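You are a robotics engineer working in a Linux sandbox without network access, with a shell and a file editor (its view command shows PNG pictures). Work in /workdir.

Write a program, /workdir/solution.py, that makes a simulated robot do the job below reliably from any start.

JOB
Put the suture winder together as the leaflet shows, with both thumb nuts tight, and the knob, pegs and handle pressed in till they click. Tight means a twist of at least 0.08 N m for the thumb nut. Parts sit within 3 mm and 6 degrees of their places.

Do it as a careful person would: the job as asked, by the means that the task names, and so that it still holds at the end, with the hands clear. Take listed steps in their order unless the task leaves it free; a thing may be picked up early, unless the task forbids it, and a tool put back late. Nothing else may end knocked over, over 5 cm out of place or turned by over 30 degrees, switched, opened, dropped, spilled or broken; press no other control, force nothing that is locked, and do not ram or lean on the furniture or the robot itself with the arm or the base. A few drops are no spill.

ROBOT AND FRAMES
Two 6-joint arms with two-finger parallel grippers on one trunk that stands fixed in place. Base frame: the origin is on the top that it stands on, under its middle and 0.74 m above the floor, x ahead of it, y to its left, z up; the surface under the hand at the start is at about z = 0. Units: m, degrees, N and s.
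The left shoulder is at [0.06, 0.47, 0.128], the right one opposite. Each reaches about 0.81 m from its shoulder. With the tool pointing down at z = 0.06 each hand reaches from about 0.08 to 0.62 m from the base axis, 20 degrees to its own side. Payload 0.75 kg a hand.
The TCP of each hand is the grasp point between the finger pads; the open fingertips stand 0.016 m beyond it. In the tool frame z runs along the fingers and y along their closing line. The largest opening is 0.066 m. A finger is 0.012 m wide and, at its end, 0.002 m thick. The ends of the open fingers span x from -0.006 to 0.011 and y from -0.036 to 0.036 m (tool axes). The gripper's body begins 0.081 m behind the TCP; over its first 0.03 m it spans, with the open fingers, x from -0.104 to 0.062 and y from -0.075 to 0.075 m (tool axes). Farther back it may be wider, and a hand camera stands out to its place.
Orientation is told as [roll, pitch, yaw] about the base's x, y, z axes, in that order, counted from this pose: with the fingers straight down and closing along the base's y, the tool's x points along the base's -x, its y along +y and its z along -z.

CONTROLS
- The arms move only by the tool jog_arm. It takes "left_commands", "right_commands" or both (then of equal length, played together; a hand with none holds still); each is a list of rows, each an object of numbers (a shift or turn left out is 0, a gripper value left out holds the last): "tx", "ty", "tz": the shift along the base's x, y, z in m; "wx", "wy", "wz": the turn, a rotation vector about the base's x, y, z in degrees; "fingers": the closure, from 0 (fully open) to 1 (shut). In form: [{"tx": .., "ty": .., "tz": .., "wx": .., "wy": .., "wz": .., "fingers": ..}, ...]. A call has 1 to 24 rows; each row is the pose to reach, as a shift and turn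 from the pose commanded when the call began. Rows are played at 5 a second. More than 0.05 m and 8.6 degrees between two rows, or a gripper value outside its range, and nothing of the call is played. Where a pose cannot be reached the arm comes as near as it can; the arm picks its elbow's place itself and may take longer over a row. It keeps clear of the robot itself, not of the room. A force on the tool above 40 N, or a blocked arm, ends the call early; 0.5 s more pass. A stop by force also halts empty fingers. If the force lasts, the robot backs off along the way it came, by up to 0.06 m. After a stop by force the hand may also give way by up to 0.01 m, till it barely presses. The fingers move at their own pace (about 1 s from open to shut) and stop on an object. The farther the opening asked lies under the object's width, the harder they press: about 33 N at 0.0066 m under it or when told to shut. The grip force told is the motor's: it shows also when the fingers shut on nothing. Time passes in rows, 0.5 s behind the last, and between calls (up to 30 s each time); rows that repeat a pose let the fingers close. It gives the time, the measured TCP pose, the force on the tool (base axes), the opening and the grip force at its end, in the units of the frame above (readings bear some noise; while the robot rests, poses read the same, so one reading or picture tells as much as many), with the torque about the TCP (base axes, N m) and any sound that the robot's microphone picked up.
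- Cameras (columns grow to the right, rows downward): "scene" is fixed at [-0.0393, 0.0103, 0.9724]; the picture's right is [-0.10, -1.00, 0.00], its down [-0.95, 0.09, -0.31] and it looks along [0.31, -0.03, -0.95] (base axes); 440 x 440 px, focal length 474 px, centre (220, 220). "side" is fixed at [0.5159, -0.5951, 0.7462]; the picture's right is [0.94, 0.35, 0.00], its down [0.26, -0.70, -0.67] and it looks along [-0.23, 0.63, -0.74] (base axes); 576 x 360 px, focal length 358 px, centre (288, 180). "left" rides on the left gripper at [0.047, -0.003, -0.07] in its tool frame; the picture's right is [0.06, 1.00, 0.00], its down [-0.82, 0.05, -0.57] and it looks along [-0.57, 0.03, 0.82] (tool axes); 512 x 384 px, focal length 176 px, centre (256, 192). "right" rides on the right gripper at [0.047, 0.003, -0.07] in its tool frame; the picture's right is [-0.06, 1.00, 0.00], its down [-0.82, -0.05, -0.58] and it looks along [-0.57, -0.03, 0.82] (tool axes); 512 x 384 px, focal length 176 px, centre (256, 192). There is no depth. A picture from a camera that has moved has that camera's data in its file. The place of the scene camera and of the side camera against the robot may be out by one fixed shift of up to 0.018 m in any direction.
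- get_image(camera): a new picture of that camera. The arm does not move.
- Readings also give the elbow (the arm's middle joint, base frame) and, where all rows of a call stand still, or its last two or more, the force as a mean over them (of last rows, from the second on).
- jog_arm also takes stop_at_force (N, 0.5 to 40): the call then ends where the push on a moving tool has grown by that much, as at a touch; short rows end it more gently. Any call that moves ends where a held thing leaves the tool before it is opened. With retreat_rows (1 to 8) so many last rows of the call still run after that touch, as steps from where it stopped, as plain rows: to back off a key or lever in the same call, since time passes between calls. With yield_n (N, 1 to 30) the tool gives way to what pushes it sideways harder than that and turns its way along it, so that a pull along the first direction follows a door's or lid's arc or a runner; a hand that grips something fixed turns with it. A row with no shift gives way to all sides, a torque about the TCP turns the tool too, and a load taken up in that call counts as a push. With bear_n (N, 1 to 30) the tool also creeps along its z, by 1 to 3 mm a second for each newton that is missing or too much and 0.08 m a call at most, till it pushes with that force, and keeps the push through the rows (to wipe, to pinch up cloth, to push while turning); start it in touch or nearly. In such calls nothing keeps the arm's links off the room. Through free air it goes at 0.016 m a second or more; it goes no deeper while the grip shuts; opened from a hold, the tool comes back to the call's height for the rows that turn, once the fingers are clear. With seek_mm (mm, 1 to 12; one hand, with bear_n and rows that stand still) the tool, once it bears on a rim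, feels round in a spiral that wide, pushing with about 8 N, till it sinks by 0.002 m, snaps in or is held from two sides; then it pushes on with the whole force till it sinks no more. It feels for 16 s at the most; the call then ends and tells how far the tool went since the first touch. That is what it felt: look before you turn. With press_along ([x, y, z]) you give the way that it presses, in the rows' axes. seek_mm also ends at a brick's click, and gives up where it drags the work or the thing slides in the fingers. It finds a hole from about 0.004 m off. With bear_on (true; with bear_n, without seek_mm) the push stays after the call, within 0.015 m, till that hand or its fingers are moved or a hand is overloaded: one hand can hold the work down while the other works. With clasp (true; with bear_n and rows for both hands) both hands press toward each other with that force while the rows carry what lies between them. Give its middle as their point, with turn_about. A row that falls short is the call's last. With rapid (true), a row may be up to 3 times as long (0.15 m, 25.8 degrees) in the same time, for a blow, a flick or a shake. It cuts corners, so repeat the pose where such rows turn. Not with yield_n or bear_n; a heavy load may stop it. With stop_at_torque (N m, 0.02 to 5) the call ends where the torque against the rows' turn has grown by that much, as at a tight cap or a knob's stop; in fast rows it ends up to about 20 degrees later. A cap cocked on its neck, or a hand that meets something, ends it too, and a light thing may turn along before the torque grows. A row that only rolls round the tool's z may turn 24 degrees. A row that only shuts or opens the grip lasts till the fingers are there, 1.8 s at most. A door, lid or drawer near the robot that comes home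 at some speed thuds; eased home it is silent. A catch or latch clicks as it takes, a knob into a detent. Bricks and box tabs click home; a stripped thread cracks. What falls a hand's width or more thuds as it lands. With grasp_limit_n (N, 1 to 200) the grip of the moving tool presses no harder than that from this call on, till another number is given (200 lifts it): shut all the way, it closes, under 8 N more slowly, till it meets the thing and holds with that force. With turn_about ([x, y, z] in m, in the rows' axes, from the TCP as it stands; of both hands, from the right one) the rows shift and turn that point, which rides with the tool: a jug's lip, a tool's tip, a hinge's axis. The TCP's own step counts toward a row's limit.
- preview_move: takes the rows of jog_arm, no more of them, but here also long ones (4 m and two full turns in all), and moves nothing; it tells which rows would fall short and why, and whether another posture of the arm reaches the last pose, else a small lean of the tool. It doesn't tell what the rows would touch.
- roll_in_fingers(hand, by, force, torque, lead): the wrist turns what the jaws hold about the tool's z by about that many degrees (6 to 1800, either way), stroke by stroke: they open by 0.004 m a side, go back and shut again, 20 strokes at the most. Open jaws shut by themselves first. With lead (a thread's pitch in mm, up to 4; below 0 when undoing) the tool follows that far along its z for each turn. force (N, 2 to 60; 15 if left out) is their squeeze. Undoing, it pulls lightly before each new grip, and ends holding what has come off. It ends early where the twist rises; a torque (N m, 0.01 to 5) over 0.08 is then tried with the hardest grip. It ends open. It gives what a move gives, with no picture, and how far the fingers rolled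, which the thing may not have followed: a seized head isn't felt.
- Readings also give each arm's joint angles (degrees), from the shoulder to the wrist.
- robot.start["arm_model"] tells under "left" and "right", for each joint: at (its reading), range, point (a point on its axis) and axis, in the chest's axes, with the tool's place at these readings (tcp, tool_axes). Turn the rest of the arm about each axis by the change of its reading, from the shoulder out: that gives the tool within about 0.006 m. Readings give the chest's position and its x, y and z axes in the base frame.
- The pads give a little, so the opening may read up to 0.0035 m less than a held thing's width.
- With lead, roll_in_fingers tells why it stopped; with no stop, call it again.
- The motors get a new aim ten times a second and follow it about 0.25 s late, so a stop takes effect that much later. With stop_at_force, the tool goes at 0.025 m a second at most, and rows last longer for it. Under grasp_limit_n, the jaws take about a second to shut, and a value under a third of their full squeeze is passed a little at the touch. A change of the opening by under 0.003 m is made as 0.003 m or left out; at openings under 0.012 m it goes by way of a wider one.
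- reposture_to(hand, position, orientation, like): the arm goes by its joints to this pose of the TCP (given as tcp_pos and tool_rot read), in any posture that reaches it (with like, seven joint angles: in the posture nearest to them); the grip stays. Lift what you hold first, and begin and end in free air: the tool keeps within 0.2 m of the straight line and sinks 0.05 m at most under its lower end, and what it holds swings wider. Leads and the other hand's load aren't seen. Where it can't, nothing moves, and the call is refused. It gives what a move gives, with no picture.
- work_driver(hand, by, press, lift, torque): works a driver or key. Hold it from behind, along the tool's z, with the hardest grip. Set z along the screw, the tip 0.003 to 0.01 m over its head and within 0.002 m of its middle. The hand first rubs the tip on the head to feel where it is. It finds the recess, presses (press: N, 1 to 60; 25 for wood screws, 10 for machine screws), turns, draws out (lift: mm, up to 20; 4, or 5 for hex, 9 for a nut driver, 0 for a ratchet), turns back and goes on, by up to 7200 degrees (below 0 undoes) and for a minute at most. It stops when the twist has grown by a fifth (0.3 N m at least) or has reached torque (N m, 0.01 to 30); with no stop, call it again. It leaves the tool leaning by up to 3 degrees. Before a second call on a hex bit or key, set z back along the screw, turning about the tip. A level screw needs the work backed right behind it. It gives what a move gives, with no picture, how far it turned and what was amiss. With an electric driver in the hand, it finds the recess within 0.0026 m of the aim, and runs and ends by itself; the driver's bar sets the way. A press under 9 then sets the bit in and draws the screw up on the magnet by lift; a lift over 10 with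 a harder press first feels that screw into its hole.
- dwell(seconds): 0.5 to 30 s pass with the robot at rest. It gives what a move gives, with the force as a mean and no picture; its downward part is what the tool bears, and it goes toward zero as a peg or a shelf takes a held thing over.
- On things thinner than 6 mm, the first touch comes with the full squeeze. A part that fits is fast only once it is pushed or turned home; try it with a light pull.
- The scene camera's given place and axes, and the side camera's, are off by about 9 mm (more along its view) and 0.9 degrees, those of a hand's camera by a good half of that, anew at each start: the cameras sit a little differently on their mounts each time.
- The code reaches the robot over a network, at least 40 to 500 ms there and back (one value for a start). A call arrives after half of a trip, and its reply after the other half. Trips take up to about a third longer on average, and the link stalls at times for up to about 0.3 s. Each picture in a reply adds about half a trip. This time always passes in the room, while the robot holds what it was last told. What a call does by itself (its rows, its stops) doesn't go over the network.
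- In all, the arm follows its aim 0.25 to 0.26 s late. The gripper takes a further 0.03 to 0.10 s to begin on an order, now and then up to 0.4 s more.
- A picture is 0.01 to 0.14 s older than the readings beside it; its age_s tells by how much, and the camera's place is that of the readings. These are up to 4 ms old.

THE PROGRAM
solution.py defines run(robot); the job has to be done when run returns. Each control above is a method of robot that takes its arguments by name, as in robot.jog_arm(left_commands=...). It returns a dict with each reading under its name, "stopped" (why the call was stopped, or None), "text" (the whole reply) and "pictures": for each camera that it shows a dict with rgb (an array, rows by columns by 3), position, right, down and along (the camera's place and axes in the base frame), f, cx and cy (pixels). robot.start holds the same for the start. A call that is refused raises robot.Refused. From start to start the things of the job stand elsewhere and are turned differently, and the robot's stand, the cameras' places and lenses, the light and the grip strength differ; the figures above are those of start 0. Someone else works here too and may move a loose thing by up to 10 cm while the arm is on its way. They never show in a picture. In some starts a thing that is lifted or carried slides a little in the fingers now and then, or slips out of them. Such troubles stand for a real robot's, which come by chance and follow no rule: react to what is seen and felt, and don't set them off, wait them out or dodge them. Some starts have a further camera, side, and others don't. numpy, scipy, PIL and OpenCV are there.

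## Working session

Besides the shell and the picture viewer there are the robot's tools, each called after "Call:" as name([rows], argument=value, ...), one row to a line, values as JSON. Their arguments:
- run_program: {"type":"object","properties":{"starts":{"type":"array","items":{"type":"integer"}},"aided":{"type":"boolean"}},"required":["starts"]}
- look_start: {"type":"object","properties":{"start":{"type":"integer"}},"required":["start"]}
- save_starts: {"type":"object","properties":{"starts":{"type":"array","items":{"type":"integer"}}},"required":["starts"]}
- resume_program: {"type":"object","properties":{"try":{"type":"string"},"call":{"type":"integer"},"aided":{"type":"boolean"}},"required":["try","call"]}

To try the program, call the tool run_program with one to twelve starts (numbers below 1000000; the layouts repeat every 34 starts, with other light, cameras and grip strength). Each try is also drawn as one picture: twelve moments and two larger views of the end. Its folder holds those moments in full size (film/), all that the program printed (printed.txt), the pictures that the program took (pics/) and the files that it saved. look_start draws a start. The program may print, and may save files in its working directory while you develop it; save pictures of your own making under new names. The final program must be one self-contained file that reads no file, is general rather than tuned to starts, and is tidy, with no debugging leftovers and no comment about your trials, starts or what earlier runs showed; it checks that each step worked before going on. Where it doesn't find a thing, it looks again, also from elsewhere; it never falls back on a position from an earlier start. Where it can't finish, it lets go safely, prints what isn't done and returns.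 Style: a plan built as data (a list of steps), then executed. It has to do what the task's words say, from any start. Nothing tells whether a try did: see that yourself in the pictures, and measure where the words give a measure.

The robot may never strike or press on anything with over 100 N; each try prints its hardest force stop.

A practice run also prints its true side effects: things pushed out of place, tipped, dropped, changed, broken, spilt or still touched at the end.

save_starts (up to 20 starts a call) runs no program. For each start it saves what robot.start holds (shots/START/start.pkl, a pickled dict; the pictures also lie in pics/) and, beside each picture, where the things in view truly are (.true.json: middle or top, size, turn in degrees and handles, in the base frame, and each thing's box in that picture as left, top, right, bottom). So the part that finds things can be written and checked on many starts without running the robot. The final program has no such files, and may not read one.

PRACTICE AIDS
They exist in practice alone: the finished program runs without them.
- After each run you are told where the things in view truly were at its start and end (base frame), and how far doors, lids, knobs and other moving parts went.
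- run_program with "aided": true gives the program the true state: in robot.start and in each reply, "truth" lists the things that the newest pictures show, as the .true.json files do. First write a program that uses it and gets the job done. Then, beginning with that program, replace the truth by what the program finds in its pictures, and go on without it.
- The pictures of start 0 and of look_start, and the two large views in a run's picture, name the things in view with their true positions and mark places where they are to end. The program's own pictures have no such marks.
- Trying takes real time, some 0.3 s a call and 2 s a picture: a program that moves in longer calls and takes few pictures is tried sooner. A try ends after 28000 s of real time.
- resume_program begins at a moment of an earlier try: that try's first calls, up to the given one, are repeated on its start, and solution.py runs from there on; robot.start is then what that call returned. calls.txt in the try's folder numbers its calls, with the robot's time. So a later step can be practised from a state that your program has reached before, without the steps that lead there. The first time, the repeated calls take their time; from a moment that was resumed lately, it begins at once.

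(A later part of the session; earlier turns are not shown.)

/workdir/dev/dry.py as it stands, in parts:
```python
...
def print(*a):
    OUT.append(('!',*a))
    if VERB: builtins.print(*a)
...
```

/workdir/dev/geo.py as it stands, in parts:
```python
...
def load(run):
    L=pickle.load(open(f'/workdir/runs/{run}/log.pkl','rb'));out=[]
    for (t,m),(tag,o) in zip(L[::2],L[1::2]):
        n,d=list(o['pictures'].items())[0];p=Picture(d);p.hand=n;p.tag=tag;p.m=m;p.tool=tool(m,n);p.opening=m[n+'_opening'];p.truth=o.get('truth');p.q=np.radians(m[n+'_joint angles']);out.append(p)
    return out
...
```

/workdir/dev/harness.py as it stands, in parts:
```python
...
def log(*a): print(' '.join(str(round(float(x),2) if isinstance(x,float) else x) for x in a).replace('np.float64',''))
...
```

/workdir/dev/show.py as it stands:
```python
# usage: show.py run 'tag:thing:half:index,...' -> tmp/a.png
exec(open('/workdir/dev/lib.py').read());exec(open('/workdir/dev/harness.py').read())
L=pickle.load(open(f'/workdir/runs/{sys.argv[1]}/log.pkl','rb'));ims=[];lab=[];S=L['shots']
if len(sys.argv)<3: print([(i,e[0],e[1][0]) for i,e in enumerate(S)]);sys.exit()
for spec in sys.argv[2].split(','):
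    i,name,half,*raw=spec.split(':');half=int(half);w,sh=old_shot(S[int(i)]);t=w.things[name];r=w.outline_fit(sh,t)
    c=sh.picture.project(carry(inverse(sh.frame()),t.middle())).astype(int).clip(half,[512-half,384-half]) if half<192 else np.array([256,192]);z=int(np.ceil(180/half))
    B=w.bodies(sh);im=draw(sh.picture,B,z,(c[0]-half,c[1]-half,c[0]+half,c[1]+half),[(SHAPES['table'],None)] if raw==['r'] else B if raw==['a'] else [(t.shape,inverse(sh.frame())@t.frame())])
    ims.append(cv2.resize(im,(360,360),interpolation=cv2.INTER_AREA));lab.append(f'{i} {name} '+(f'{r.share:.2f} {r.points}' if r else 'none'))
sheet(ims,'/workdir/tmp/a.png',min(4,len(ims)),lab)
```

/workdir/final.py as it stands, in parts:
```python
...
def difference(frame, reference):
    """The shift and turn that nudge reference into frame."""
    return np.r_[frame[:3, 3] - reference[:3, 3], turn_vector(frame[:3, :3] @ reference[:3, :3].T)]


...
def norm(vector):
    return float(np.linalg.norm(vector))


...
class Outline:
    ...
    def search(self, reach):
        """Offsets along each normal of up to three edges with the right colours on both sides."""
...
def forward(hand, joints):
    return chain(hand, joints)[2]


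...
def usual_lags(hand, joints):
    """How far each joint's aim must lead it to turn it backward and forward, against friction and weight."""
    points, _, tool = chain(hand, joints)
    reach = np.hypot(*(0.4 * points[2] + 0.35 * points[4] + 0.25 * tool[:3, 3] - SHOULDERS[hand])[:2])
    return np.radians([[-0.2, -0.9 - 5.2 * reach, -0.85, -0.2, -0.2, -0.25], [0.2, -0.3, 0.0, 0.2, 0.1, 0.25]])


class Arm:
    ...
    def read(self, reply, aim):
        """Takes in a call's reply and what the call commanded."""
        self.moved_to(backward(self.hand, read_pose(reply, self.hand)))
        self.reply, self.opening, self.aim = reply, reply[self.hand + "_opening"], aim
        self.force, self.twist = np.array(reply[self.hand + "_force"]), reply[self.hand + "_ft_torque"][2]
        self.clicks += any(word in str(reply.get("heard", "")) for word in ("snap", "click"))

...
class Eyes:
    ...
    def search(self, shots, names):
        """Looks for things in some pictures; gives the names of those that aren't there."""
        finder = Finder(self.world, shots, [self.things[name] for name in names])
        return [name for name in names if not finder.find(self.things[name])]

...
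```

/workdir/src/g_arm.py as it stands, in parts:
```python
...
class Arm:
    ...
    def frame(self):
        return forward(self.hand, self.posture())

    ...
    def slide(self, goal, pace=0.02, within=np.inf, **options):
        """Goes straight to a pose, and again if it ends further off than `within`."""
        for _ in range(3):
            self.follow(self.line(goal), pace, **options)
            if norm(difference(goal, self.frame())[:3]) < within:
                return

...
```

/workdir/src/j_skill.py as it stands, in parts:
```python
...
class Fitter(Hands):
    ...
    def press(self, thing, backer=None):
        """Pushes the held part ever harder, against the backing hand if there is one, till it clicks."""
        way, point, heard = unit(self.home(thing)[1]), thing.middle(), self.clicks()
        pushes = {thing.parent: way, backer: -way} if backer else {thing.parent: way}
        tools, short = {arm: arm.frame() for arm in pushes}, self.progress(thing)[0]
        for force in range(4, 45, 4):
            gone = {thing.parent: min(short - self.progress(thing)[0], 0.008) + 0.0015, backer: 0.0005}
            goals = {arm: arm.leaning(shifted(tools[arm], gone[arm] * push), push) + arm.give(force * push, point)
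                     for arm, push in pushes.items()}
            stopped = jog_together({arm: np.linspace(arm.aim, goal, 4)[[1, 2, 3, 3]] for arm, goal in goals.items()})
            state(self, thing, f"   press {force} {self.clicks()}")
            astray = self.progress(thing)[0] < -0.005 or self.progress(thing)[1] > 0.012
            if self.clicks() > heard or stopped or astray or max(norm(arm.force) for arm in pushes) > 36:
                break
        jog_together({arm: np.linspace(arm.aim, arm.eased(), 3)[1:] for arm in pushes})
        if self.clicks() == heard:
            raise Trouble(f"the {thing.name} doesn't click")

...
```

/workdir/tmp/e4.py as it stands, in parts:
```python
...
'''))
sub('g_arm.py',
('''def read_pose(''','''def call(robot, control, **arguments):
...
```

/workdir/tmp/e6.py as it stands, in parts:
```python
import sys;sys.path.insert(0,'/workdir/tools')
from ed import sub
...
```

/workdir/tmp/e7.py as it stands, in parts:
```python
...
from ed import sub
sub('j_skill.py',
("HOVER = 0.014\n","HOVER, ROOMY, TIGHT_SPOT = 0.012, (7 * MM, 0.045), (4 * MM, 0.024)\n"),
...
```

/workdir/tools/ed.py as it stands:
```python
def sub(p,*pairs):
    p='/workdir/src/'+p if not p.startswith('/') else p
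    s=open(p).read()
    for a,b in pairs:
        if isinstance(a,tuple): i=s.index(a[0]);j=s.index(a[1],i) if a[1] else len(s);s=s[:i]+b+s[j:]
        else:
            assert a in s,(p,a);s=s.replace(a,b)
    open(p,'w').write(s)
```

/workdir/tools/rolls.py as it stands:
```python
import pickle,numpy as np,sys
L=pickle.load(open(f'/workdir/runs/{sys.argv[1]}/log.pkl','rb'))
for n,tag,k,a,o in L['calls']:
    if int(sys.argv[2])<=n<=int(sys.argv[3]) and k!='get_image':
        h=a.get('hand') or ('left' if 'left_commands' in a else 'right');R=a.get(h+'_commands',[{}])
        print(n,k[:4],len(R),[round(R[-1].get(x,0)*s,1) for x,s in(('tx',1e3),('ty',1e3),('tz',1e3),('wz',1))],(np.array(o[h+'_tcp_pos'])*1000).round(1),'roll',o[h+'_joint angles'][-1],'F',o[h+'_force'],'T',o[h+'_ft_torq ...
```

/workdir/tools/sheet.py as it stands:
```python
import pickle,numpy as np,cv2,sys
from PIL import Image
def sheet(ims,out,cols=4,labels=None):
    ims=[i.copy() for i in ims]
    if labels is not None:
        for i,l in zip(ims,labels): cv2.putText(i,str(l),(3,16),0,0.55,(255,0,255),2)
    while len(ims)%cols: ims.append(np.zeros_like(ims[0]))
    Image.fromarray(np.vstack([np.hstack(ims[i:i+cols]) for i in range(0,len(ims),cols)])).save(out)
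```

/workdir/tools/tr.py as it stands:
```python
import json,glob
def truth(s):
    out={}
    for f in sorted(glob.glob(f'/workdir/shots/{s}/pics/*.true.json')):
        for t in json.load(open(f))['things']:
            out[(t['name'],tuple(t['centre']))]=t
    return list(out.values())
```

```bash
cd /workdir; cat dev/calls.py; cat > tmp/v.py <<'E'
import pickle,sys,numpy as np
np.set_printoptions(precision=1,suppress=True,linewidth=200)
L=pickle.load(open(f'runs/{sys.argv[1]}/log.pkl','rb'))
for n,tag,k,a,o in L['calls']:
    if int(sys.argv[2])<=n<=int(sys.argv[3]):
        if k=='get_image': print(n,'img',[(t['name'][-4:],t['centre']) for t in o['truth'] if t['name'] in('reel axle','axle knob')]);continue
        print(n,k[:4],*[(h[0],np.array([a[h+'_commands'][-1].get(x,0)*1e3 for x in('tx','ty','tz')])) for h in('left','right') if h+'_commands' in a],'| L',np.array(o['left_tcp_pos'])*1e3,np.array(o['left_force']),'R',np.array(o['right_tcp_pos'])*1e3,np.array(o['right_force']),o.get('heard',''),(o['stopped'] or '')[:90])
E
python3 tmp/v.py 033_start34 143 188 | sed 's/array//g' | cut -c1-250
```

```text
# usage: calls.py run first last [hand]
exec(open('/workdir/dev/lib.py').read())
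L=pickle.load(open(f'/workdir/runs/{sys.argv[1]}/log.pkl','rb'));a,b=int(sys.argv[2]),int(sys.argv[3])
for n,tag,k,args,o in L['calls']:
    if a<=n<=b:
        hs=[h for h in SIDES if h+'_commands' in args or args.get('hand')==h]
        if k=='get_image': print(n,'image',args['camera']);continue
        for h in hs:
            R=args.get(h+'_commands',[{}]);r=R[-1]
            print(n,k[:4],h[0],len(R),(np.array([r.get(x,0) for x in ROW_KEYS])/[MM,MM,MM,1,1,1]).round(1),r.get('fingers','') and round(r['fingers'],2),'->',(np.array(o[h+'_tcp_pos'])/MM).round(1),np.round(o[h+'_tool_rot'],0),'F',np.round(o[h+'_force'],0),'op%.1f'%(o[h+'_opening']/MM),'t%.0f'%o['time'],o.get('heard',''),(o['stopped'] or '')[:70])
143 jog_ ('r', ([ 1.1, -0.6,  0.3])) | L [329.3  25.8  74. ] [-3.1  6.   0.7] R [404.2  34.2  62.4] [-20.2 -15.5   1.1]  
144 jog_ ('r', ([ 0.6, -0.4, 11.3])) | L [329.4  25.7  74. ] [-2.2  4.7  0.6] R [404.1  34.9  63. ] [-8.5 -5.5 -0.1]  
145 img [('axle', [0.375, 0.032, 0.066]), ('knob', [0.321, 0.008, 0.065])]
146 jog_ ('l', ([10.6,  2.8, 22.5])) | L [337.3  28.1  75.9] [-0.3  0.  -6.2] R [404.2  34.9  63.2] [-6.6 -3.9 -0.8]  
147 img [('axle', [0.375, 0.031, 0.066]), ('knob', [0.33, 0.011, 0.068])]
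148 jog_ ('l', ([ 3.5,  5.2, -3.9])) | L [342.5  31.7  75.3] [  5.9 -13.9  -0.3] R [404.4  34.9  63.3] [-5.4 -3.3  1. ]  
149 jog_ ('l', ([ 3.4,  2. , -5.5])) | L [345.4  33.7  74.1] [ 2.5 -8.2 -0.4] R [404.5  34.8  63.4] [-4.5 -2.9 -0.3]  
150 jog_ ('l', ([  5.3,  -0.8, -13.4])) | L [350.2  33.9  74.6] [-5.6 10.1  1.6] R [404.5  34.6  63.6] [-2.7 -1.9 -0.1]  
151 jog_ ('l', ([ 2. ,  4.3, 18.2])) | L [352.6  35.9  74.6] [  5.6 -12.   -2.5] R [404.6  34.6  63.8] [-1.6  0.2 -0.3]  
152 jog_ ('l', ([3.5, 1.6, 0.6])) | L [354.2  37.2  74.9] [  6.4 -15.3  -0.9] R [404.4  34.9  64.1] [-1.8  0.   1.1]  
153 jog_ ('l', ([  1.3,   0. , -20.2])) | L [354.9  36.8  74.5] [-6.3  9.5  2.1] R [404.9  34.6  64. ] [-0.4  1.9  0. ]  
154 jog_ ('l', ([ 0.9,  3. , -4.6])) | L [355.1  36.5  73.6] [-2.3 -7.  13.9] R [405.   34.7  63.9] [-0.1  1.9  0. ]  
155 jog_ ('l', ([ 6.5, -1. , 12.2])) ('r', ([-8.4,  3.5, 14.1])) | L [355.1  36.1  74. ] [-12.7   9.8  -1.2] R [404.7  34.3  63.9] [18.  13.7 -3.5]  
156 jog_ ('l', ([8.6, 5.8, 0.9])) ('r', ([-6.4,  1.9, -0.7])) | L [355.1  35.9  74. ] [-13.   -1.9   0.6] R [404.4  34.1  64.1] [29.  21.5 -3.8]  
157 jog_ ('l', ([-18.3, -11.8,  -1.7])) ('r', ([13.2, -4. , -0.9])) | L [354.7  36.2  74. ] [-8.4 11.9 -2.4] R [404.3  34.2  64. ] [14.6 13.4 -2.3]  
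158 jog_ ('l', ([-26.3,  -8. ,  12.6])) | L [331.3  27.6  74.6] [  5.5 -11.3  -2.7] R [403.9  34.   63.8] [19.8 16.3 -2.1]  
159 jog_ ('r', ([  1.6,  -1.4, -10.9])) | L [331.2  27.7  74.8] [  5.  -11.1  -2.5] R [403.7  33.9  62.5] [ 6.8  5.3 -0.7]  
160 jog_ ('r', ([ 22.5, -29.6,  36.2])) | L [330.7  27.9  75. ] [ 4.1 -8.7 -2.7] R [426.4   5.4  83.6] [-1.9 -1.5 -4.9]  
161 jog_ ('r', ([-142.8, -454.6,  216.5])) | L [330.6  28.2  76.1] [ 4.1 -7.6 -1.4] R [ 289.  -448.   334.1] [9.1 2.4 7.1]  
162 jog_ ('l', ([  0.3,  -1.1, -18.6])) | L [331.   28.2  72. ] [-4.9 10.9 -0.9] R [ 288.7 -448.1  333.9] [7.8 1.3 6.3]  
163 jog_ ('r', ([ 137.9,  460.5, -249.7])) | L [331.1  27.7  72.2] [-2.8  7.5 -0.1] R [422.8   9.3  76.5] [-18.6 -15.7   0.5]  
164 img [('axle', [0.375, 0.032, 0.066]), ('knob', [0.323, 0.01, 0.063])]
165 jog_ ('r', ([-14.4,  15.4, -13.2])) | L [331.   27.6  72. ] [-2.8  6.7  0.2] R [410.1  25.1  67.5] [-2.  -2.3  2. ]  
166 img [('axle', [0.375, 0.032, 0.066]), ('knob', [0.323, 0.01, 0.063])]
167 jog_ ('r', ([-4.3, 10. ,  0. ])) | L [331.1  27.5  72. ] [-2.6  6.3  0.1] R [404.   34.1  64.8] [-18.7 -15.8   1.7]  
168 jog_ ('r', ([ 0.3, -1.7,  9.9])) | L [331.1  27.4  71.9] [-2.5  6.1  0.5] R [404.3  33.6  64. ] [ 4.9  2.7 -0.2]  
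169 img [('axle', [0.375, 0.032, 0.066]), ('knob', [0.323, 0.01, 0.063])]
170 jog_ ('l', ([9.2, 3.5, 7. ])) | L [338.   30.8  73. ] [-3.2  6.4 -2.4] R [404.3  33.6  64. ] [ 3.3  2.8 -0.7]  
171 img [('axle', [0.375, 0.032, 0.066]), ('knob', [0.33, 0.014, 0.065])]
172 jog_ ('l', ([ 3.5,  1.5, -6.5])) | L [342.3  32.2  73. ] [-4.2  8.   0.8] R [404.3  33.6  64. ] [ 3.4  2.6 -0.3]  
173 jog_ ('l', ([4.6, 0.4, 1. ])) | L [346.2  32.8  73.6] [-6.7 11.  -0.9] R [404.3  33.6  64. ] [2.9 2.4 0.1]  
174 jog_ ('l', ([ 3.4,  4.4, 17.7])) | L [350.2  35.   74.6] [  6.2 -15.6  -1.4] R [404.5  33.5  64.1] [2.9 2.5 0.1]  
175 jog_ ('l', ([ 4.4,  2. , -2.7])) | L [354.1  36.8  73.9] [  6.7 -14.3  -0.6] R [404.4  33.6  64.1] [ 1.7  1.8 -0.5]  
176 jog_ ('l', ([  3.1,   0.7, -16. ])) | L [354.4  36.7  74. ] [-8.  10.9 -0.3] R [404.6  33.6  64.2] [2.6 2.5 0. ]  
177 jog_ ('l', ([3.2, 1. , 0.3])) | L [355.3  36.5  73.8] [-9.6 10.2 -1.1] R [405.   33.4  64.3] [ 2.9  2.4 -0.2]  
178 jog_ ('l', ([4.6, 1.6, 7.1])) ('r', ([-7.5,  2.1, 11.1])) | L [354.9  35.7  74.2] [-7.2 -0.5 -0.6] R [404.5  32.9  64.2] [26.2 20.2 -2. ]  
179 jog_ ('l', ([8.1, 5.6, 1. ])) ('r', ([-6.4,  1.9, -0.7])) | L [355.1  35.3  74.2] [-9.5 -6.   3.1] R [404.8  33.   64.7] [ 2.3 -1.2 -5. ]  
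180 jog_ ('l', ([8.6, 6. , 0.9])) ('r', ([-6.5,  1.9, -0.5])) | L [355.4  36.4  74.7] [-3.4  5.8 -0.8] R [404.3  32.8  64.9] [13.4 10.8  1.4] snap stopped in row 4 (right hand): the force on the tool passed its limit at 40 N (the reading
181 repo | L [355.3  36.4  74.6] [ 2.  -4.7 -0.2] R [404.3  32.8  64.8] [11.6 10.1  0.1]  
182 repo | L [355.3  36.5  74.6] [ 2.  -4.4  1.1] R [404.4  32.8  64.6] [-8.3 -5.9 -0.1]  
183 jog_ ('l', ([0., 0., 0.])) ('r', ([0., 0., 0.])) | L [355.2  36.5  74.6] [ 2.6 -5.9  0. ] R [404.4  32.9  64.6] [-8.9 -6.8  0.1]  
184 jog_ ('l', ([-0.2,  0.1, -0.1])) | L [355.   36.5  74.6] [ 2.2 -4.1  0.5] R [404.5  33.   64.7] [-8.3 -5.9 -0.5]  
185 jog_ ('l', ([-17.1,  -0.8,  49.4])) | L [338.6  36.7 112.3] [ 0.7  0.4 -6.1] R [404.7  33.   64.9] [-6.6 -5.2 -0.2]  
186 jog_ ('r', ([ 0.1,  0.1, -0.3])) | L [338.7  36.4 112.7] [ 0.1 -1.1 -5.3] R [405.3  33.7  66.7] [-14.9 -11.5  -1.2]  
187 jog_ ('r', ([ 23.2, -28. ,  38.1])) | L [338.7  36.  113.9] [ 1.1 -3.3 -4.2] R [426.5   6.1  86.1] [ 0.8  1.8 -4.9]  
188 img [('axle', [0.375, 0.032, 0.066]), ('knob', [0.348, 0.02, 0.066])]
```

```bash
cd /workdir; cat > tmp/e.py <<'E'
import sys;sys.path.insert(0,'/workdir/tools')
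from ed import sub
sub('j_skill.py',
('''                     for arm, push in pushes.items()}
            stopped = jog''','''                     for arm, push in pushes.items()}
            if backer and force > 4 and norm(backer.force) > 22:
                goals[backer] = backer.aim
            stopped = jog'''),
('or max(norm(arm.force) for arm in pushes) > 36:','or norm(thing.parent.force) > 36:'))
E
python3 tmp/e.py; cat tools/stat.py | head -30; python3 tools/stat.py 030 031 033 | cut -c1-220; grep -h Mishap runs/03[0-3]_*/printed.txt | grep -v "nowhere\|no free way" | sort | uniq -c | sort -rn | head -40
```

```text
import re,sys,glob,collections
D=collections.defaultdict(list)
for p in sorted(sum((glob.glob(f'/workdir/runs/{r}_start*/dev.txt') for r in sys.argv[1:]),[])):
    for sec in open(p).read().split('== mount ')[1:]:
        name=sec.split(' call')[0];pre=sec.split('   feed')[0];h=re.findall(r'in hand.*?\[(.*?)\]',pre)
        if not h or '   feed' not in sec: continue
        v=[float(x) for x in h[-1].split()];sec=sec.split('== tighten')[0]
        D[name.replace('first ','').replace('second ','')].append('%.0f/%.0f%s'%(v[0],v[4],'S'*sec.count('   seek')+'!'*sec.count('Mishap')))
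for k,v in D.items(): print(k,' '.join(v))
reel -0/-0 -0/0 1/-0 1/0 -4/0 -0/0 1/0 -0/-0 2/-1 -0/0 -0/1 -0/-0S -0/-0 0/-0 0/-0 0/0 1/-0 -1/-0 -0/-0 -1/0 -1/0 1/0 0/-0 0/-0 -1/-0 1/0 -1/0 0/-0 0/-0 -1/-0 2/0 -1/0 0/0 -0/-0 -1/-0
axle -0/0 -1/-0 -1/1 -1/0 -0/1 0/-0 -1/-2 1/-0 0/1 -0/-0 -2/-0 -1/-1 -0/1 -0/-0 0/-0 0/-1 1/0 1/1S 1/1 -1/-1 -2/0 -1/1 1/-1 1/-1 -1/-0 3/-0 -1/1 1/-1 2/1 -0/0 1/1 1/-1S -1/-0 -2/-0 0/0
knob -2/-2! -0/1 2/1 1/0 0/2S 1/2 -1/1 -1/1 1/1 -1/1S -0/-1 -2/0 0/-0 1/-1 -1/1 -0/2 -1/-0 2/1S! -2/-0S! 0/1S 1/9 2/2 -1/2 7/7 0/2 4/1! 1/1 0/1 -0/0 1/2S 2/-1 0/2 0/1 -1/1 1/1
roller 1/1S 0/-2 0/1 3/1SS! 0/-1S 0/1 2/1 -0/0 6/0S -3/-3 -2/-0 -1/0S 1/-0 -2/-5S 2/1 2/-1 1/-3 1/0 0/1 -2/-0S -4/-7SS! 1/1 -2/-2 -1/1 0/1 1/-1 -1/-2 0/-1S 0/-1S 0/-1 1/1 2/0 0/-1 0/0S -0/-2
winding wheel 0/-0S 0/-0! -0/-1 1/-0 -1/-1 1/-0S 1/-0 1/-0 2/-0 -1/0 0/-1 -1/-1S 2/1S -1/-1 1/-1S! 0/-0 -0/-0 -1/-0 -0/-1 0/-1 0/-0 -2/-1 -1/-1 -1/-0S 0/-0S -0/-0 1/-0 1/-1 1/0S 0/-0 -0/-0 -0/-1 0/-0 1/-0 1/-0
crank wheel 1/0S 0/0 -1/-1 -2/-1 1/-0 0/-1 1/-0 1/-0 -2/0 -0/0 1/0 -0/0S 1/0 -0/-1 -3/0 -0/-0 -0/-0 1/-1 1/-1 -1/-1 1/0 1/0 0/-1 1/-1S 1/-1S -2/-0 -1/-1 0/-0S 1/0 0/0 1/-0 -1/0 -0/-0 1/-1! -0/0
nut -0/-4 1/1 -2/-2 -2/-1 -2/-5 -0/-1! -3/-1 -0/-0 0/-2 -1/2 -1/-0 0/1! -0/-0! 1/0S -1/0 1/1 -0/6 0/2 -1/-1 -1/-0 1/0 1/0 0/0 2/0 0/-5 2/0 -0/1 -2/1 1/0 -0/1 -2/-3 -1/1! -0/-3 0/0 1/1 -1/-4 -0/-0 2/-0 0/1 -0/-1! -1/-2 0/
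handle -0/-1S -0/-1 0/-1 0/0 -2/0 -0/-2S -4/-1 -1/-2 -2/-2 0/-1 -0/0 -1/-1 -1/-0S -1/-1 1/-0 -1/-2 -0/-3 -1/-1 -1/-1S 1/0 -0/-1 -1/-1 -1/-0 1/2S 1/-0 -1/-2 1/-1 -0/-0S 1/-0 -0/-0 -1/-1 -0/-2 1/-1 -2/-2
peg -3/0 -1/-0 -1/-0 0/0 -1/-1 -2/-1 -1/-2 1/0 -1/-0 -2/-0 0/-0 -1/0 0/0 -2/0 -1/-1 -2/-1 0/0 -1/0 -1/-1 -0/-0 -0/0 0/0 -0/0 -1/0 -2/-1 -1/-1 -1/-0 1/0 -0/-0 -0/0 -1/0!! 1/0 1/0 -1/-1 -1/-0 -1/0 -1/-1 1/0 -0/-0 1/0 1/0 -
     17 Mishap with the first nut: the first nut isn't where it was seen.
      8 Mishap with the first peg: no hand can take the first peg where it lies.
      5 Mishap with the second nut: the second nut isn't where it was seen.
      5 Mishap with the knob: the knob doesn't click.
      4 Mishap with the second peg: the second peg isn't where it was seen.
      4 Mishap with the knob: the hands can't get at both ends of the axle.
      4 Mishap with the handle: no hand can take the handle where it lies.
      4 Mishap with the crank wheel: no hand can take the crank wheel from where it lies to its place.
      4 Mishap with the axle: no hand can take the axle from where it lies to its place.
      3 Mishap with the first nut: the first nut won't go into its place.
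      2 Mishap with the winding wheel: the winding wheel isn't where it was seen.
      2 Mishap with the second peg: the second peg sticks.
      2 Mishap with the second peg: no hand can take the second peg where it lies.
      2 Mishap with the roller: the roller sticks.
      2 Mishap with the reel: no hand can take the reel from where it lies to its place.
      2 Mishap with the first peg: no hand can take the first peg from where it lies to its place.
      2 Mishap with the first nut: the fingers didn't shut squarely on the first nut.
      1 Mishap with the second peg: the robot refused jog_arm (row 1 steps farther than a row can; nothing moved).
      1 Mishap with the second nut: the second nut slipped out of the right hand.
      1 Mishap with the second nut: the fingers slid off the second nut.
      1 Mishap with the second nut: the fingers didn't shut squarely on the second nut.
      1 Mishap with the second nut: no hand has room to turn the second nut.
      1 Mishap with the second nut: no hand can take the second nut where it lies.
      1 Mishap with the roller: the roller isn't where it was seen.
      1 Mishap with the knob: the fingers didn't shut squarely on the knob.
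      1 Mishap with the handle: the handle doesn't click.
      1 Mishap with the first peg: the robot refused jog_arm (row 1 steps farther than a row can; nothing moved).
      1 Mishap with the first peg: the first peg sticks.
      1 Mishap with the first peg: the first peg doesn't click.
      1 Mishap with the first nut: the first nut slipped out of the right hand.
      1 Mishap with the first nut: the fingers slid off the first nut.
      1 Mishap with the first nut: no hand has room to turn the first nut.
      1 Mishap with the crank wheel: the crank wheel isn't where it was seen.
      1 Mishap with the axle: the base isn't where it was seen.
```

```bash
cd /workdir; sed -n '/== tighten first nut/,/== mount second nut/p' runs/033_start39/dev.txt | cut -c1-160; python3 - <<'E'
import pickle,numpy as np,re
a=int(re.search(r'== tighten first nut call (\d+)',open('/workdir/runs/033_start39/dev.txt').read())[1]);print(a)
import subprocess;print('\n'.join(l[:170] for l in subprocess.run(['python3','tools/rolls.py','033_start39',str(a+22),str(a+62)],capture_output=True,text=True).stdout.split('\n')))
E
```

```text
== tighten first nut call 333 shot 87 t 537 real 414
   screwing left -160.0 148.0 0.34
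   gauge True 5.92 (array([ 32.21, -35.45,  59.33]), 118.0)
   gauge True 5.84 (array([ 32.2 , -35.44,  59.33]), 118.0)
   closed 19.9 33.1
Mishap with the first nut: the fingers slid off the first nut.
find base 1 [(1.95,[256,-33,40])]
  twins [1.63, 1.08]
== mount first nut call 357 shot 90 t 581 real 434
find first nut 1 [(2.04,[282,2,58])]
   seated? [5.82 2.72] 0.06
   screwing left -160.0 148.0 0.37
   gauge True 4.72 (array([ 32.08, -35.41,  58.38]), -111.0)
   gauge True 5.41 (array([ 32.03, -35.49,  58.4 ]), -111.0)
   closed 20.7 33.0
   stroke 4.56 False
   closed 20.7 33.1
   stroke 3.7 False
   closed 20.7 33.3
   stroke 2.85 False
   closed 20.7 32.5
   stroke 1.99 False
   closed 20.7 33.2
   stroke 1.14 False
   closed 20.7 32.6
   stroke 0.28 False
   closed 20.7 32.8
   firm 0.17 1.03 [ 0.7 -4.7  0.1] 20.3
   firm 0.16 0.91 [ 3.1 -5.   0.6] 20.3
   stroke 0.02 True
Done: tighten the first nut.
== mount second nut call 424 shot 93 t 712 real 505
333
355 jog_ 14 [-86.4, 181.8, 59.8, 89.9] [293.8 436.3 330.7] roll 4.2 F [9.0, -2.2, 4.6] T 0.02 op 0.0101  
356 jog_ 12 [-75.5, 351.8, -110.1, 58.2] [219.5 -85.9 222.4] roll 7.6 F [0.7, -0.9, 3.4] T -0.02 op 0.0655  
358 jog_ 12 [76.5, -351.0, 114.3, -58.0] [ 301.  -432.9  333.5] roll 6.3 F [1.2, 1.3, -5.6] T -0.06 op 0.0655  
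359 jog_ 10 [76.3, -202.7, -74.7, 50.5] [362.8 240.1 254. ] roll 80.9 F [-8.2, 5.8, -4.3] T -0.06 op 0.0659  
360 jog_ 10 [-73.6, -202.3, -106.0, 48.0] [291.4  38.2 146.6] roll 150.3 F [-5.6, 8.9, -1.0] T -0.09 op 0.0659  
362 jog_ 14 [-4.1, -16.4, -29.1, -93.5] [287.3  19.7 117.8] roll 61.0 F [-4.5, 8.7, -0.5] T 0.0 op 0.032  
363 jog_ 13 [-3.4, -13.1, -25.2, -81.9] [283.3   6.9  91.9] roll -16.8 F [-6.6, 13.2, -1.6] T 0.03 op 0.032  
365 jog_ 3 [-1.1, 2.6, -11.6, 0.3] [282.7   7.2  84.4] roll -16.9 F [0.5, -2.6, 3.5] T -0.04 op 0.032  
366 jog_ 4 [7.2, -3.4, 19.1, 0.4] [286.3   7.1  84.9] roll -16.8 F [-2.7, 3.5, -3.2] T 0.01 op 0.032  
367 jog_ 2 [-6.6, -0.6, 3.7, -0.5] [283.5   6.3  86.7] roll -16.5 F [1.2, -1.0, -4.1] T -0.02 op 0.032  
369 jog_ 5 [0.0, 0.0, 0.0, 96.2] [282.5   5.2  87.8] roll 79.2 F [2.6, -5.7, -1.2] T -0.03 op 0.032  
370 jog_ 4 [0.0, 0.0, 0.0, 76.9] [282.5   5.2  88.2] roll 156.1 F [1.9, -4.1, -2.5] T -0.02 op 0.032  
371 jog_ 6 [3.1, 6.0, -37.4, -0.2] [284.7   8.4  69.2] roll 156.0 F [0.8, -3.0, 4.2] T -0.03 op 0.032  
372 jog_ 3 [-2.0, -5.1, 10.8, -0.5] [285.    6.4  73. ] roll 155.9 F [-4.6, 11.8, -2.6] T 0.08 op 0.032  
373 jog_ 2 [1.3, 0.8, 4.4, 0.3] [283.2   5.6  73.1] roll 155.9 F [-6.0, 10.0, -1.8] T 0.0 op 0.0207  
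374 jog_ 8 [0.0, 0.0, 0.0, -153.8] [281.7   9.8  72.8] roll 2.6 F [2.2, -3.5, 5.6] T 0.02 op 0.0207  
375 jog_ 8 [0.0, 0.0, 0.0, -153.8] [285.2   6.6  72.5] roll -151.4 F [2.3, -5.9, -0.9] T 0.03 op 0.0207  
376 jog_ 2 [0.2, 0.2, -0.5, 0.6] [284.7   6.6  72.5] roll -152.0 F [-0.4, 0.6, -0.7] T 0.0 op 0.0324  
377 jog_ 8 [0.0, 0.0, 0.0, 154.2] [285.1   7.   72.7] roll 2.3 F [1.3, -2.9, 0.1] T 0.02 op 0.0324  
378 jog_ 8 [0.0, 0.0, 0.0, 154.2] [284.7   6.9  72.5] roll 156.6 F [-1.9, 3.3, -3.2] T 0.06 op 0.0324  
379 jog_ 2 [-0.5, 0.3, -0.0, -0.7] [283.2   6.5  72.9] roll 157.0 F [4.3, -10.6, 5.1] T -0.03 op 0.0207  
380 jog_ 8 [0.0, 0.0, 0.0, -153.8] [282.2   8.9  72.2] roll 3.1 F [-5.8, 10.4, 0.6] T 0.05 op 0.0207  
381 jog_ 8 [0.0, 0.0, 0.0, -153.8] [284.1   7.   71.9] roll -151.0 F [0.4, -1.3, -0.5] T 0.02 op 0.0207  
382 jog_ 2 [-0.6, 0.1, -0.6, 0.4] [284.1   6.6  71.7] roll -151.2 F [5.3, -10.3, 2.3] T -0.01 op 0.0324  
383 jog_ 8 [0.0, 0.0, 0.0, 153.7] [283.9   8.1  71.7] roll 2.4 F [2.4, -2.9, 0.3] T -0.01 op 0.0324  
384 jog_ 8 [0.0, 0.0, 0.0, 153.7] [283.9   7.6  72. ] roll 156.3 F [-3.3, 5.8, -2.3] T 0.0 op 0.0324  
385 jog_ 3 [-0.6, 1.4, -8.1, 0.0] [283.9   7.7  68.1] roll 156.7 F [3.6, -7.6, 2.6] T -0.03 op 0.0324  
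386 jog_ 2 [1.1, -1.9, 1.3, -0.9] [284.9   6.1  72.4] roll 156.4 F [-7.0, 12.7, -1.7] T 0.08 op 0.0324  
387 jog_ 3 [-0.9, 0.2, 14.6, 0.1] [284.5   6.8  71.6] roll 156.4 F [7.5, -13.4, -0.2] T -0.02 op 0.0324  
388 jog_ 2 [0.7, 0.1, -8.2, 0.2] [283.5   6.3  71.6] roll 156.4 F [5.0, -11.2, 5.9] T -0.02 op 0.0207  
389 jog_ 8 [0.0, 0.0, 0.0, -153.8] [282.    9.   71.2] roll 2.8 F [-2.4, 3.1, -0.1] T 0.0 op 0.0207  
390 jog_ 8 [0.0, 0.0, 0.0, -153.8] [284.7   7.   70.9] roll -150.8 F [0.4, -0.6, -0.7] T 0.04 op 0.0207  
391 jog_ 2 [0.2, 0.2, -0.7, 0.8] [284.2   7.3  71. ] roll -151.1 F [-2.1, 2.5, -1.1] T -0.03 op 0.0316  
392 jog_ 8 [0.0, 0.0, 0.0, 153.7] [284.5   7.5  70.7] roll 2.4 F [0.0, -0.4, -0.5] T -0.01 op 0.0316  
393 jog_ 8 [0.0, 0.0, 0.0, 153.7] [284.2   7.2  70.8] roll 156.3 F [-1.8, 1.6, -2.1] T 0.0 op 0.0316  
394 jog_ 2 [-0.5, 0.2, -0.1, -0.8] [283.4   6.9  70.7] roll 156.3 F [5.0, -9.2, 3.7] T -0.01 op 0.0207  
395 jog_ 8 [0.0, 0.0, 0.0, -153.8] [282.6   8.7  70.6] roll 2.4 F [-0.4, -1.1, 0.6] T 0.0 op 0.0207  
```

```bash
cd /workdir; python3 tools/rolls.py 033_start39 334 354 | cut -c1-170; python3 - <<'E'
import pickle,numpy as np
L=pickle.load(open('/workdir/runs/033_start39/log.pkl','rb'))
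for n,tag,k,a,o in L['calls']:
    if k=='get_image' and 325<n<372: print(n,[(t['name'][-4:],t['centre']) for t in o['truth'] if t['name'] in('winder base','thumb nut')])
E
python3 dev/show.py 033_start39 '87:first nut:60:a,88:first nut:60:a,91:first nut:60:a,92:first nut:60:a'
```

```text
334 jog_ 13 [100.6, -250.6, 134.0, -88.8] [ 380.5 -237.4  260.3] roll -48.3 F [9.6, 6.9, 5.0] T 0.01 op 0.0296  
335 jog_ 13 [-82.3, -192.7, 64.6, -82.1] [ 298.6 -433.7  332. ] roll 6.1 F [7.1, 1.5, 5.3] T -0.02 op 0.0296  
336 jog_ 14 [-6.1, -436.6, -238.1, -77.1] [286.3   4.5  88.8] roll -17.0 F [-4.4, 8.6, -0.1] T -0.01 op 0.0316  
338 jog_ 3 [0.3, 2.4, 13.7, 0.4] [286.3   5.3  84.7] roll -16.9 F [6.4, -10.8, -0.5] T 0.0 op 0.0316  
339 jog_ 2 [-1.0, -0.3, 2.5, 0.1] [285.2   4.6  87.3] roll -16.7 F [8.5, -14.6, 0.9] T -0.02 op 0.0316  
340 jog_ 2 [1.5, 1.1, 2.3, -0.4] [286.    5.7  89.8] roll -17.0 F [3.8, -8.1, -1.6] T 0.03 op 0.0316  
342 jog_ 5 [0.0, 0.0, 0.0, 96.4] [285.1   6.8  91. ] roll 78.9 F [6.0, -11.3, -0.5] T 0.0 op 0.0316  
343 jog_ 4 [0.0, 0.0, 0.0, 77.1] [286.3   6.7  91.2] roll 156.0 F [2.6, -5.1, -3.2] T 0.01 op 0.0316  
344 jog_ 7 [-3.2, 0.5, -41.2, -0.2] [284.    7.   70.4] roll 156.4 F [1.2, -3.2, 3.9] T -0.05 op 0.0316  
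345 jog_ 2 [2.1, -1.9, 4.8, -0.6] [284.2   6.5  68.4] roll 155.6 F [-6.1, 11.9, -1.9] T 0.03 op 0.0316  
346 jog_ 5 [0.9, -1.9, 29.0, 0.4] [286.    5.6  80.7] roll 156.2 F [3.4, -5.1, -4.0] T -0.01 op 0.0316  
347 jog_ 2 [1.9, 1.4, -10.3, 0.2] [283.6   3.6  80.8] roll 156.2 F [3.1, -9.5, 3.5] T 0.02 op 0.0199  
348 jog_ 8 [0.0, 0.0, 0.0, -153.6] [280.   12.3  80.4] roll 2.5 F [-15.3, 26.0, 0.1] T 0.08 op 0.0195  
349 jog_ 8 [0.0, 0.0, 0.0, -153.6] [296.5   7.9  81.7] roll -127.1 F [-0.9, 1.5, -0.1] T 0.0 op 0.0  stopped in row 7 (left hand): the held thing left the tool; 
350 repo 1 [0.0, 0.0, 0.0, 0] [296.4   8.1  81.5] roll -127.0 F [6.1, -12.0, 1.6] T 0.01 op 0.0  
351 repo 1 [0.0, 0.0, 0.0, 0] [ 296.7 -434.6  331.7] roll 6.2 F [1.9, 1.3, 2.9] T -0.03 op 0.0296  
352 jog_ 2 [-0.1, 0.2, -0.2, 0.0] [296.    8.   81.7] roll -127.0 F [5.9, -8.9, 0.7] T -0.04 op 0.0101  
353 jog_ 7 [-1.9, 1.8, 55.0, -0.3] [295.    9.8 126.7] roll -127.1 F [-1.0, 1.4, -6.2] T 0.01 op 0.0101  
354 jog_ 14 [80.2, 248.6, 120.1, 96.6] [379.  251.7 261.5] roll -59.6 F [9.6, -6.7, 3.7] T -0.02 op 0.0101  
333 [('base', [0.255, -0.032, 0.04]), (' nut', [0.283, 0.005, 0.059]), (' nut', [0.573, -0.257, 0.006])]
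337 [('base', [0.255, -0.032, 0.04]), (' nut', [0.283, 0.005, 0.059]), (' nut', [0.573, -0.257, 0.006])]
341 [('base', [0.255, -0.032, 0.04]), (' nut', [0.283, 0.005, 0.059]), (' nut', [0.573, -0.257, 0.006])]
357 [('base', [0.255, -0.032, 0.04]), (' nut', [0.283, 0.005, 0.058]), (' nut', [0.573, -0.257, 0.006])]
361 [('base', [0.255, -0.032, 0.04]), (' nut', [0.283, 0.005, 0.058]), (' nut', [0.573, -0.257, 0.006])]
364 [('base', [0.255, -0.032, 0.04]), (' nut', [0.283, 0.005, 0.058]), (' nut', [0.573, -0.257, 0.006])]
368 [('base', [0.255, -0.032, 0.04]), (' nut', [0.283, 0.005, 0.058]), (' nut', [0.573, -0.257, 0.006])]
```

View /workdir/tmp/a.png

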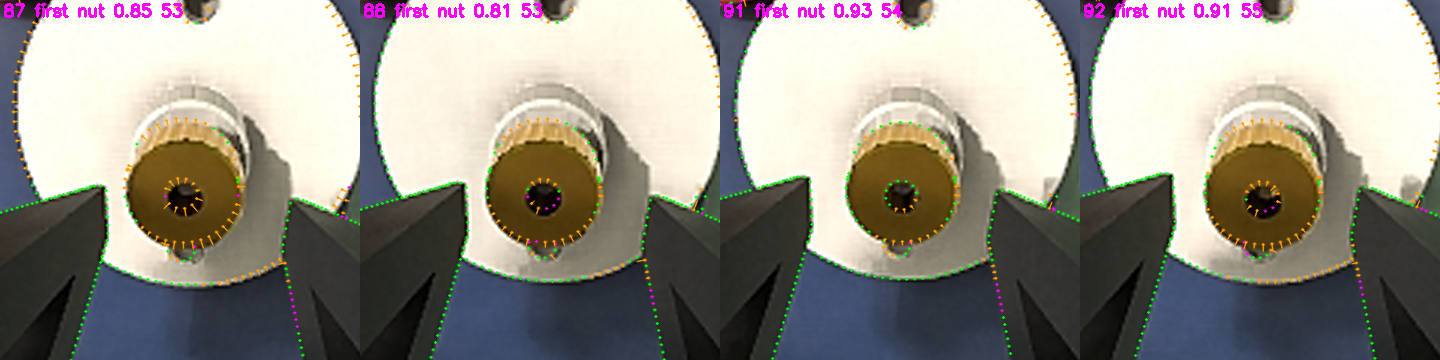

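```bash
cd /workdir; cat > tmp/v.py <<'E'
exec(open('/workdir/dev/lib.py').read())
M=[]
for d in sorted(glob.glob('runs/03[13]_*')):
    L=pickle.load(open(d+'/log.pkl','rb'))
    for m in L['moves']: m['d']=d;M.append(m)
pickle.dump(M,open('tmp/moves.pkl','wb'))
E
python3 tmp/v.py; cat > tmp/v.py <<'E'
exec(open('/workdir/dev/lib.py').read())
M=pickle.load(open('tmp/moves.pkl','rb'));R=[]
for m in M:
    h=m['hand'];w=m['want'];d=norm(difference(forward(h,w[-1]),forward(h,m['j0']))[:3])
    if m['pace']>.02: continue
    e=difference(forward(h,m['j1']),forward(h,w[-1]))[:3]/MM
    step=(w[-1]-m['j0'])/DEG
    R.append((d/MM,norm(e),e[2],step[1],(m['j1']-w[-1])[1]/DEG,(m['a1']-m['j1'])[1]/DEG,usual_lags(h,m['j1'])[0,1]/DEG,m['x0'][0,1]/DEG,(m['a0']-m['j0'])[1]/DEG))
R=np.array(R)
for nm,k in(('short up',(R[:,0]<8)&(R[:,3]<-.08)),('short down',(R[:,0]<8)&(R[:,3]>.08)),('short none',(R[:,0]<8)&(abs(R[:,3])<=.08)),('long up',(R[:,0]>=8)&(R[:,3]<-.08)),('long down',(R[:,0]>=8)&(R[:,3]>.08))):
    print(nm,k.sum(),'err',np.percentile(R[k,1],[50,75,90,97,100]),'z',np.percentile(R[k,2],[3,25,50,75,97]))
k=(R[:,0]<8)&(R[:,3]<-.08)
print(R[k][np.argsort(-R[k,1])[:14]])
for m in M:
    if '033_start39' in m['d'] and 343<=m['n']<=346: print(m['n'],(m['want'][-1]-m['j0'])/DEG,(m['j1']-m['j0'])/DEG,(m['a0']-m['j0'])/DEG,(m['a1']-m['j1'])/DEG,m['x0'][:,1:3].ravel()/DEG)
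E
python3 tmp/v.py | cut -c1-220
```

```text
short up 317 err [1.47 2.1  3.13 3.99 8.17] z [-2.49 -0.78  0.16  1.16  3.65]
short down 506 err [1.49 2.1  3.09 4.29 7.6 ] z [-3.88 -1.64 -0.74 -0.08  1.38]
short none 284 err [1.39 2.11 3.06 3.9  5.38] z [-3.32 -1.14 -0.11  0.86  2.97]
long up 669 err [1.41 1.94 2.65 3.56 7.63] z [-2.56 -0.77  0.01  0.91  2.8 ]
long down 711 err [1.33 2.04 2.72 3.51 7.11] z [-2.91 -0.49  0.28  1.    2.58]
[[ 4.42  8.17  7.9  -0.2  -0.91 -2.64 -2.97 -0.58 -0.62]
 [ 4.61  5.4   5.12 -0.25 -0.28 -2.73 -3.22  0.21 -0.1 ]
 [ 1.68  5.33  5.25 -0.13 -0.58 -2.76 -3.   -0.34 -1.76]
 [ 4.25  4.9   4.85 -0.27 -0.53 -2.3  -3.11  0.29 -0.44]
 [ 2.18  4.79 -4.71 -0.2   0.38 -3.3  -3.54  0.61 -0.34]
 [ 2.79  4.49 -4.37 -0.38  0.41 -2.86 -2.91  0.45 -0.66]
 [ 2.75  4.42  4.39 -0.2  -0.46 -2.68 -3.15  0.02 -0.53]
 [ 3.8   4.19  4.09 -0.08 -0.13 -3.11 -3.27  0.03 -2.03]
 [ 7.27  4.06  3.97 -0.26  0.19 -3.63 -3.17 -0.27 -3.53]
 [ 4.35  4.02  3.78 -0.37 -0.29 -2.55 -3.    0.16 -0.32]
 [ 2.56  3.96  3.8  -0.2  -0.25 -2.96 -3.41  0.2  -0.45]
 [ 2.53  3.92  3.35 -0.26 -0.48 -2.6  -2.88 -0.2  -0.46]
 [ 3.63  3.9   3.32 -0.33  0.05 -3.06 -3.32  0.31 -0.49]
 [ 3.27  3.9   3.56 -0.1   0.16 -2.99 -3.11  0.28 -0.35]]
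344 [-0.14  1.32  1.28 -0.12 -1.65 -0.11] [-0.06  1.1   2.14 -0.43 -2.66 -0.33] [-0.22 -2.8   0.13  0.07  0.1  -0.72] [-0.3  -0.33 -0.23  0.07  0.47 -0.12] [-0.58  0.32 -0.25  0.64]
345 [-0.09  0.22 -0.87  0.31  1.01  0.22] [-0.    0.42 -0.35 -0.01  0.19  0.69] [-0.3  -0.33 -0.23  0.07  0.47 -0.12] [-0.3  -0.62 -1.05  0.39  1.02 -0.26] [-0.58  0.32 -0.12  0.49]
346 [-0.08 -0.2  -0.52  0.32  0.82 -0.47] [ 0.02 -1.11 -0.47  0.3   0.45 -0.48] [-0.3  -0.62 -1.05  0.39  1.02 -0.26] [-0.34 -2.64 -0.72  0.12  0.66 -0.18] [-0.58  0.19 -0.24  0.49]
```

```bash
cd /workdir; cat > tmp/e.py <<'E'
import sys;sys.path.insert(0,'/workdir/tools')
from ed import sub
sub('g_arm.py',
('''        """Goes straight to a pose, and again if it ends further off than `within`."""
        for _ in range(3):
''','''        """Goes straight to a pose, and again if it ends further off than `within`, with ever more allowance."""
        for allowance in (1, 1, 1.5, 1.5, 2, 2):
'''),('self.frame())[:3]) < within:','self.frame())[:3]) < allowance * within:'))
E
python3 tmp/e.py; awk '$1>=440 && $1<=585 {printf "%s%s:%.1f ", $1, ($4=="jog_arm"?"":substr($4,1,3)), $2-p} {p=$2}' runs/032_start29/calls.txt | fold -w 220; echo; ls runs/032_start29/pics | grep png | tail -42 | tr '\n' ' '; grep -h "press" runs/03[013]_*/dev.txt | awk '{print $2}' | sort -n | uniq -c | tr '\n' ' '; sed -n '/== mount handle/,$p' runs/033_start29/dev.txt | cut -c1-120 | grep -v "reach\|find\|ends\|twins" | head -70
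```

```text
440:2.2 441:1.0 442:2.6 443:2.3 444:1.1 445:2.2 446:2.2 447:1.0 448:2.3 449:2.2 450:1.5 451:2.2 452:2.2 453:1.1 454:3.6 455:3.6 456:3.6 457:1.0 458:2.2 459:2.3 460:1.2 461:1.0 462:4.8 463:3.6 464:3.7 465:0.8 466:0.8 467:
1.0 468:1.0 469:2.1 470:2.8 471:2.7 472get:0.1 473:3.9 474get:0.1 475:3.4 476:2.3 477get:0.1 478:18.8 479:2.6 480get:0.2 481:1.5 482get:0.1 483:1.4 484:1.0 485:1.8 486get:0.1 487:3.7 488:3.0 489get:0.1 490:1.6 491get:0.1
 492:1.1 493:2.3 494:1.6 495:2.2 496:1.4 497:1.8 498:1.0 499:1.1 500get:0.1 501:3.4 502rep:0.8 503get:0.2 504:1.5 505:1.4 506:1.4 507:1.5 508:1.4 509:1.4 510:1.4 511:1.4 512:1.4 513:1.5 514:1.4 515:1.0 516:3.0 517:3.3 51
8:2.8 519:3.3 520get:0.1 521:3.9 522get:0.1 523:3.5 524:3.2 525:2.8 526get:0.1 527:1.8 528get:0.1 529:1.6 530:1.4 531:1.4 532:1.4 533:1.4 534:1.5 535:1.4 536:1.0 537get:0.1 538:2.8 539:1.0 540:1.8 541get:0.1 542:3.2 543g
et:0.1 544:4.0 545get:0.1 546:3.0 547get:0.1 548:4.2 549:3.0 550get:0.1 551:1.8 552get:0.1 553:1.4 554:1.0 555:2.0 556get:0.1 557:4.6 558get:0.1 559:1.6 560get:0.1 561:2.0 562:1.0 563:3.2 564:1.4 565:1.9 566:1.4 567:1.4 
568:1.4 569:1.4 570:1.5 571:1.4 572:1.4 573:1.0 574:3.2 575:2.6 576get:0.1 577:3.9 578get:0.1 579:3.6 580:2.8 581get:0.1 582:1.6 583get:0.1 584:1.2 585:1.6 
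461_left.png 465_left.png 522_left.png 524_left.png 527_right.png 530_right.png 533_right.png 537_right.png 540_right.png 542_right.png 551_right.png 554_right.png 572_left.png 574_left.png 578_right.png 580_right.png 589_right.png 593_right.png 596_right.png 598_right.png 600_right.png 603_right.png 605_right.png 609_right.png 611_right.png 613_right.png 630_right.png 632_right.png 635_right.png 637_right.png 646_right.png 649_right.png 651_right.png 653_right.png 655_right.png 657_right.png 659_right.png 663_right.png 667_right.png 669_right.png 678_right.png 682_right.png     138 4     135 8     114 12      43 16       9 20       3 24       3 28       2 32       1 36 == mount handle call 496 shot 98 t 882 real 610
   holes -3.0
   plan 3.61 right 
   closed 14.3 30.9
   in hand 0.94 [-0.84 -0.21 -0.56  0.19  0.6  -0.28] ['block']
   in hand 0.97 [-0.3  -0.09 -1.5   0.04  1.35  0.07] ['base', 'rest']
   in hand 1.0 [ 0.56 -0.   -2.57 -0.02  2.07  0.26] ['base', 'rest']
   feed short 9.5 off 0.4 F [-3. -8.  4.] op 14.3 
   feed short 9.1 off 1.5 F [-2. -9.  6.] op 14.3 
   feed short 8.9 off 2.1 F [ 4. -1.  9.] op 14.3 
   feed short 8.6 off 1.7 F [ 6.  3. 10.] op 14.3 
   feed short 8.4 off 1.6 F [ 4.  0. 11.] op 14.3 
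   in hand 1.0 [ 0.82  0.08 -3.2  -0.06  2.    0.39] ['base', 'rest']
   >> time: 952.8
   seek short -0.3 off 2.7 F [-1. -0. -0.] op 14.3 
   in hand 0.9 [-0.03  0.14 -2.96 -0.16 -0.05  0.57] ['base', 'rest']
   press 4 2 short -0.4 off 2.9 F [0. 1. 7.] op 14.3 
   press 8 2 short -0.9 off 2.9 F [ 2.  0. 10.] op 14.3 
   press 12 2 short -1.0 off 2.9 F [ 1.  1. 13.] op 14.3 
   press 16 2 short -1.3 off 2.5 F [ 2.  4. 14.] op 14.3 
   press 20 3 short -2.3 off 2.6 F [ 3.  9. 16.] op 14.3 
   in hand 0.89 [-0.24  0.26 -2.64 -0.36 -1.49  0.91] ['base', 'rest']
   square up -0.82
   seated? [0.06 0.52] 3.89
Done: mount the handle.
== mount first peg call 539 shot 110 t 964 real 683
   holes 0.0
   plan 0.37 right 
   closed 5.6 31.4
   in hand ((0.11), (0.11)) [ 0.29  0.   -0.29  0.    0.    0.  ] ['base', 'rest', 'block']
   in hand ((0.21), (0.24)) [ 0.29  0.   -0.29  0.    0.    0.  ] ['base']
   in hand ((0.22), (0.22)) [ 0.29  0.   -0.29  0.    0.    0.  ] ['base']
   feed short 7.7 off 0.8 F [-1. -3.  5.] op 5.6 
   feed short 4.4 off 0.7 F [0. 3. 8.] op 5.6 
   feed short 3.0 off 0.7 F [ 4.  5. 11.] op 5.6 
   feed short 2.8 off 0.7 F [-1. -1.  8.] op 5.6 
   feed short 2.6 off 0.7 F [ 2.  3. 11.] op 5.6 
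   press 4 3 short 2.4 off 0.6 F [-2. -4. 10.] op 5.6 
   press 8 3 short 2.2 off 0.6 F [ 1.  1. 13.] op 5.6 
   press 12 4 short -2.0 off 1.3 F [-2. -4.  8.] op 5.6 
   in hand ((0.3), (0.33)) [ 0.29  0.   -0.29  0.    0.    0.  ] ['base']
   square up 1.92
Done: mount the first peg.
== mount second peg call 574 shot 120 t 1018 real 713
   holes 3.0
   plan 0.52 right 
   closed 5.6 30.9
   in hand ((0.34), (0.31)) [0.36 0.   1.37 0.   0.   0.  ] ['base', 'block']
   in hand ((0.2), (0.22)) [0.36 0.   1.37 0.   0.   0.  ] ['base', 'rest']
   in hand ((0.14), (0.14)) [0.36 0.   1.37 0.   0.   0.  ] ['base', 'rest']
   feed short 9.0 off 0.3 F [ 9. 14.  1.] op 5.6 
   feed short 6.6 off 0.3 F [-3. -8.  5.] op 5.6 
   feed short 1.9 off 0.7 F [ 7. 11. 13.] op 5.6 
   press 4 4 short -0.3 off 0.2 F [4. 7. 9.] op 5.6 
   press 8 5 short -2.1 off 0.4 F [ -7. -14.   6.] op 5.6 
   in hand ((0.29), (0.33)) [0.36 0.   1.37 0.   0.   0.  ] ['base', 'rest']
   square up 0.41
Done: mount the second peg.
calls 608 shots 130 real 741 cpu 76
```

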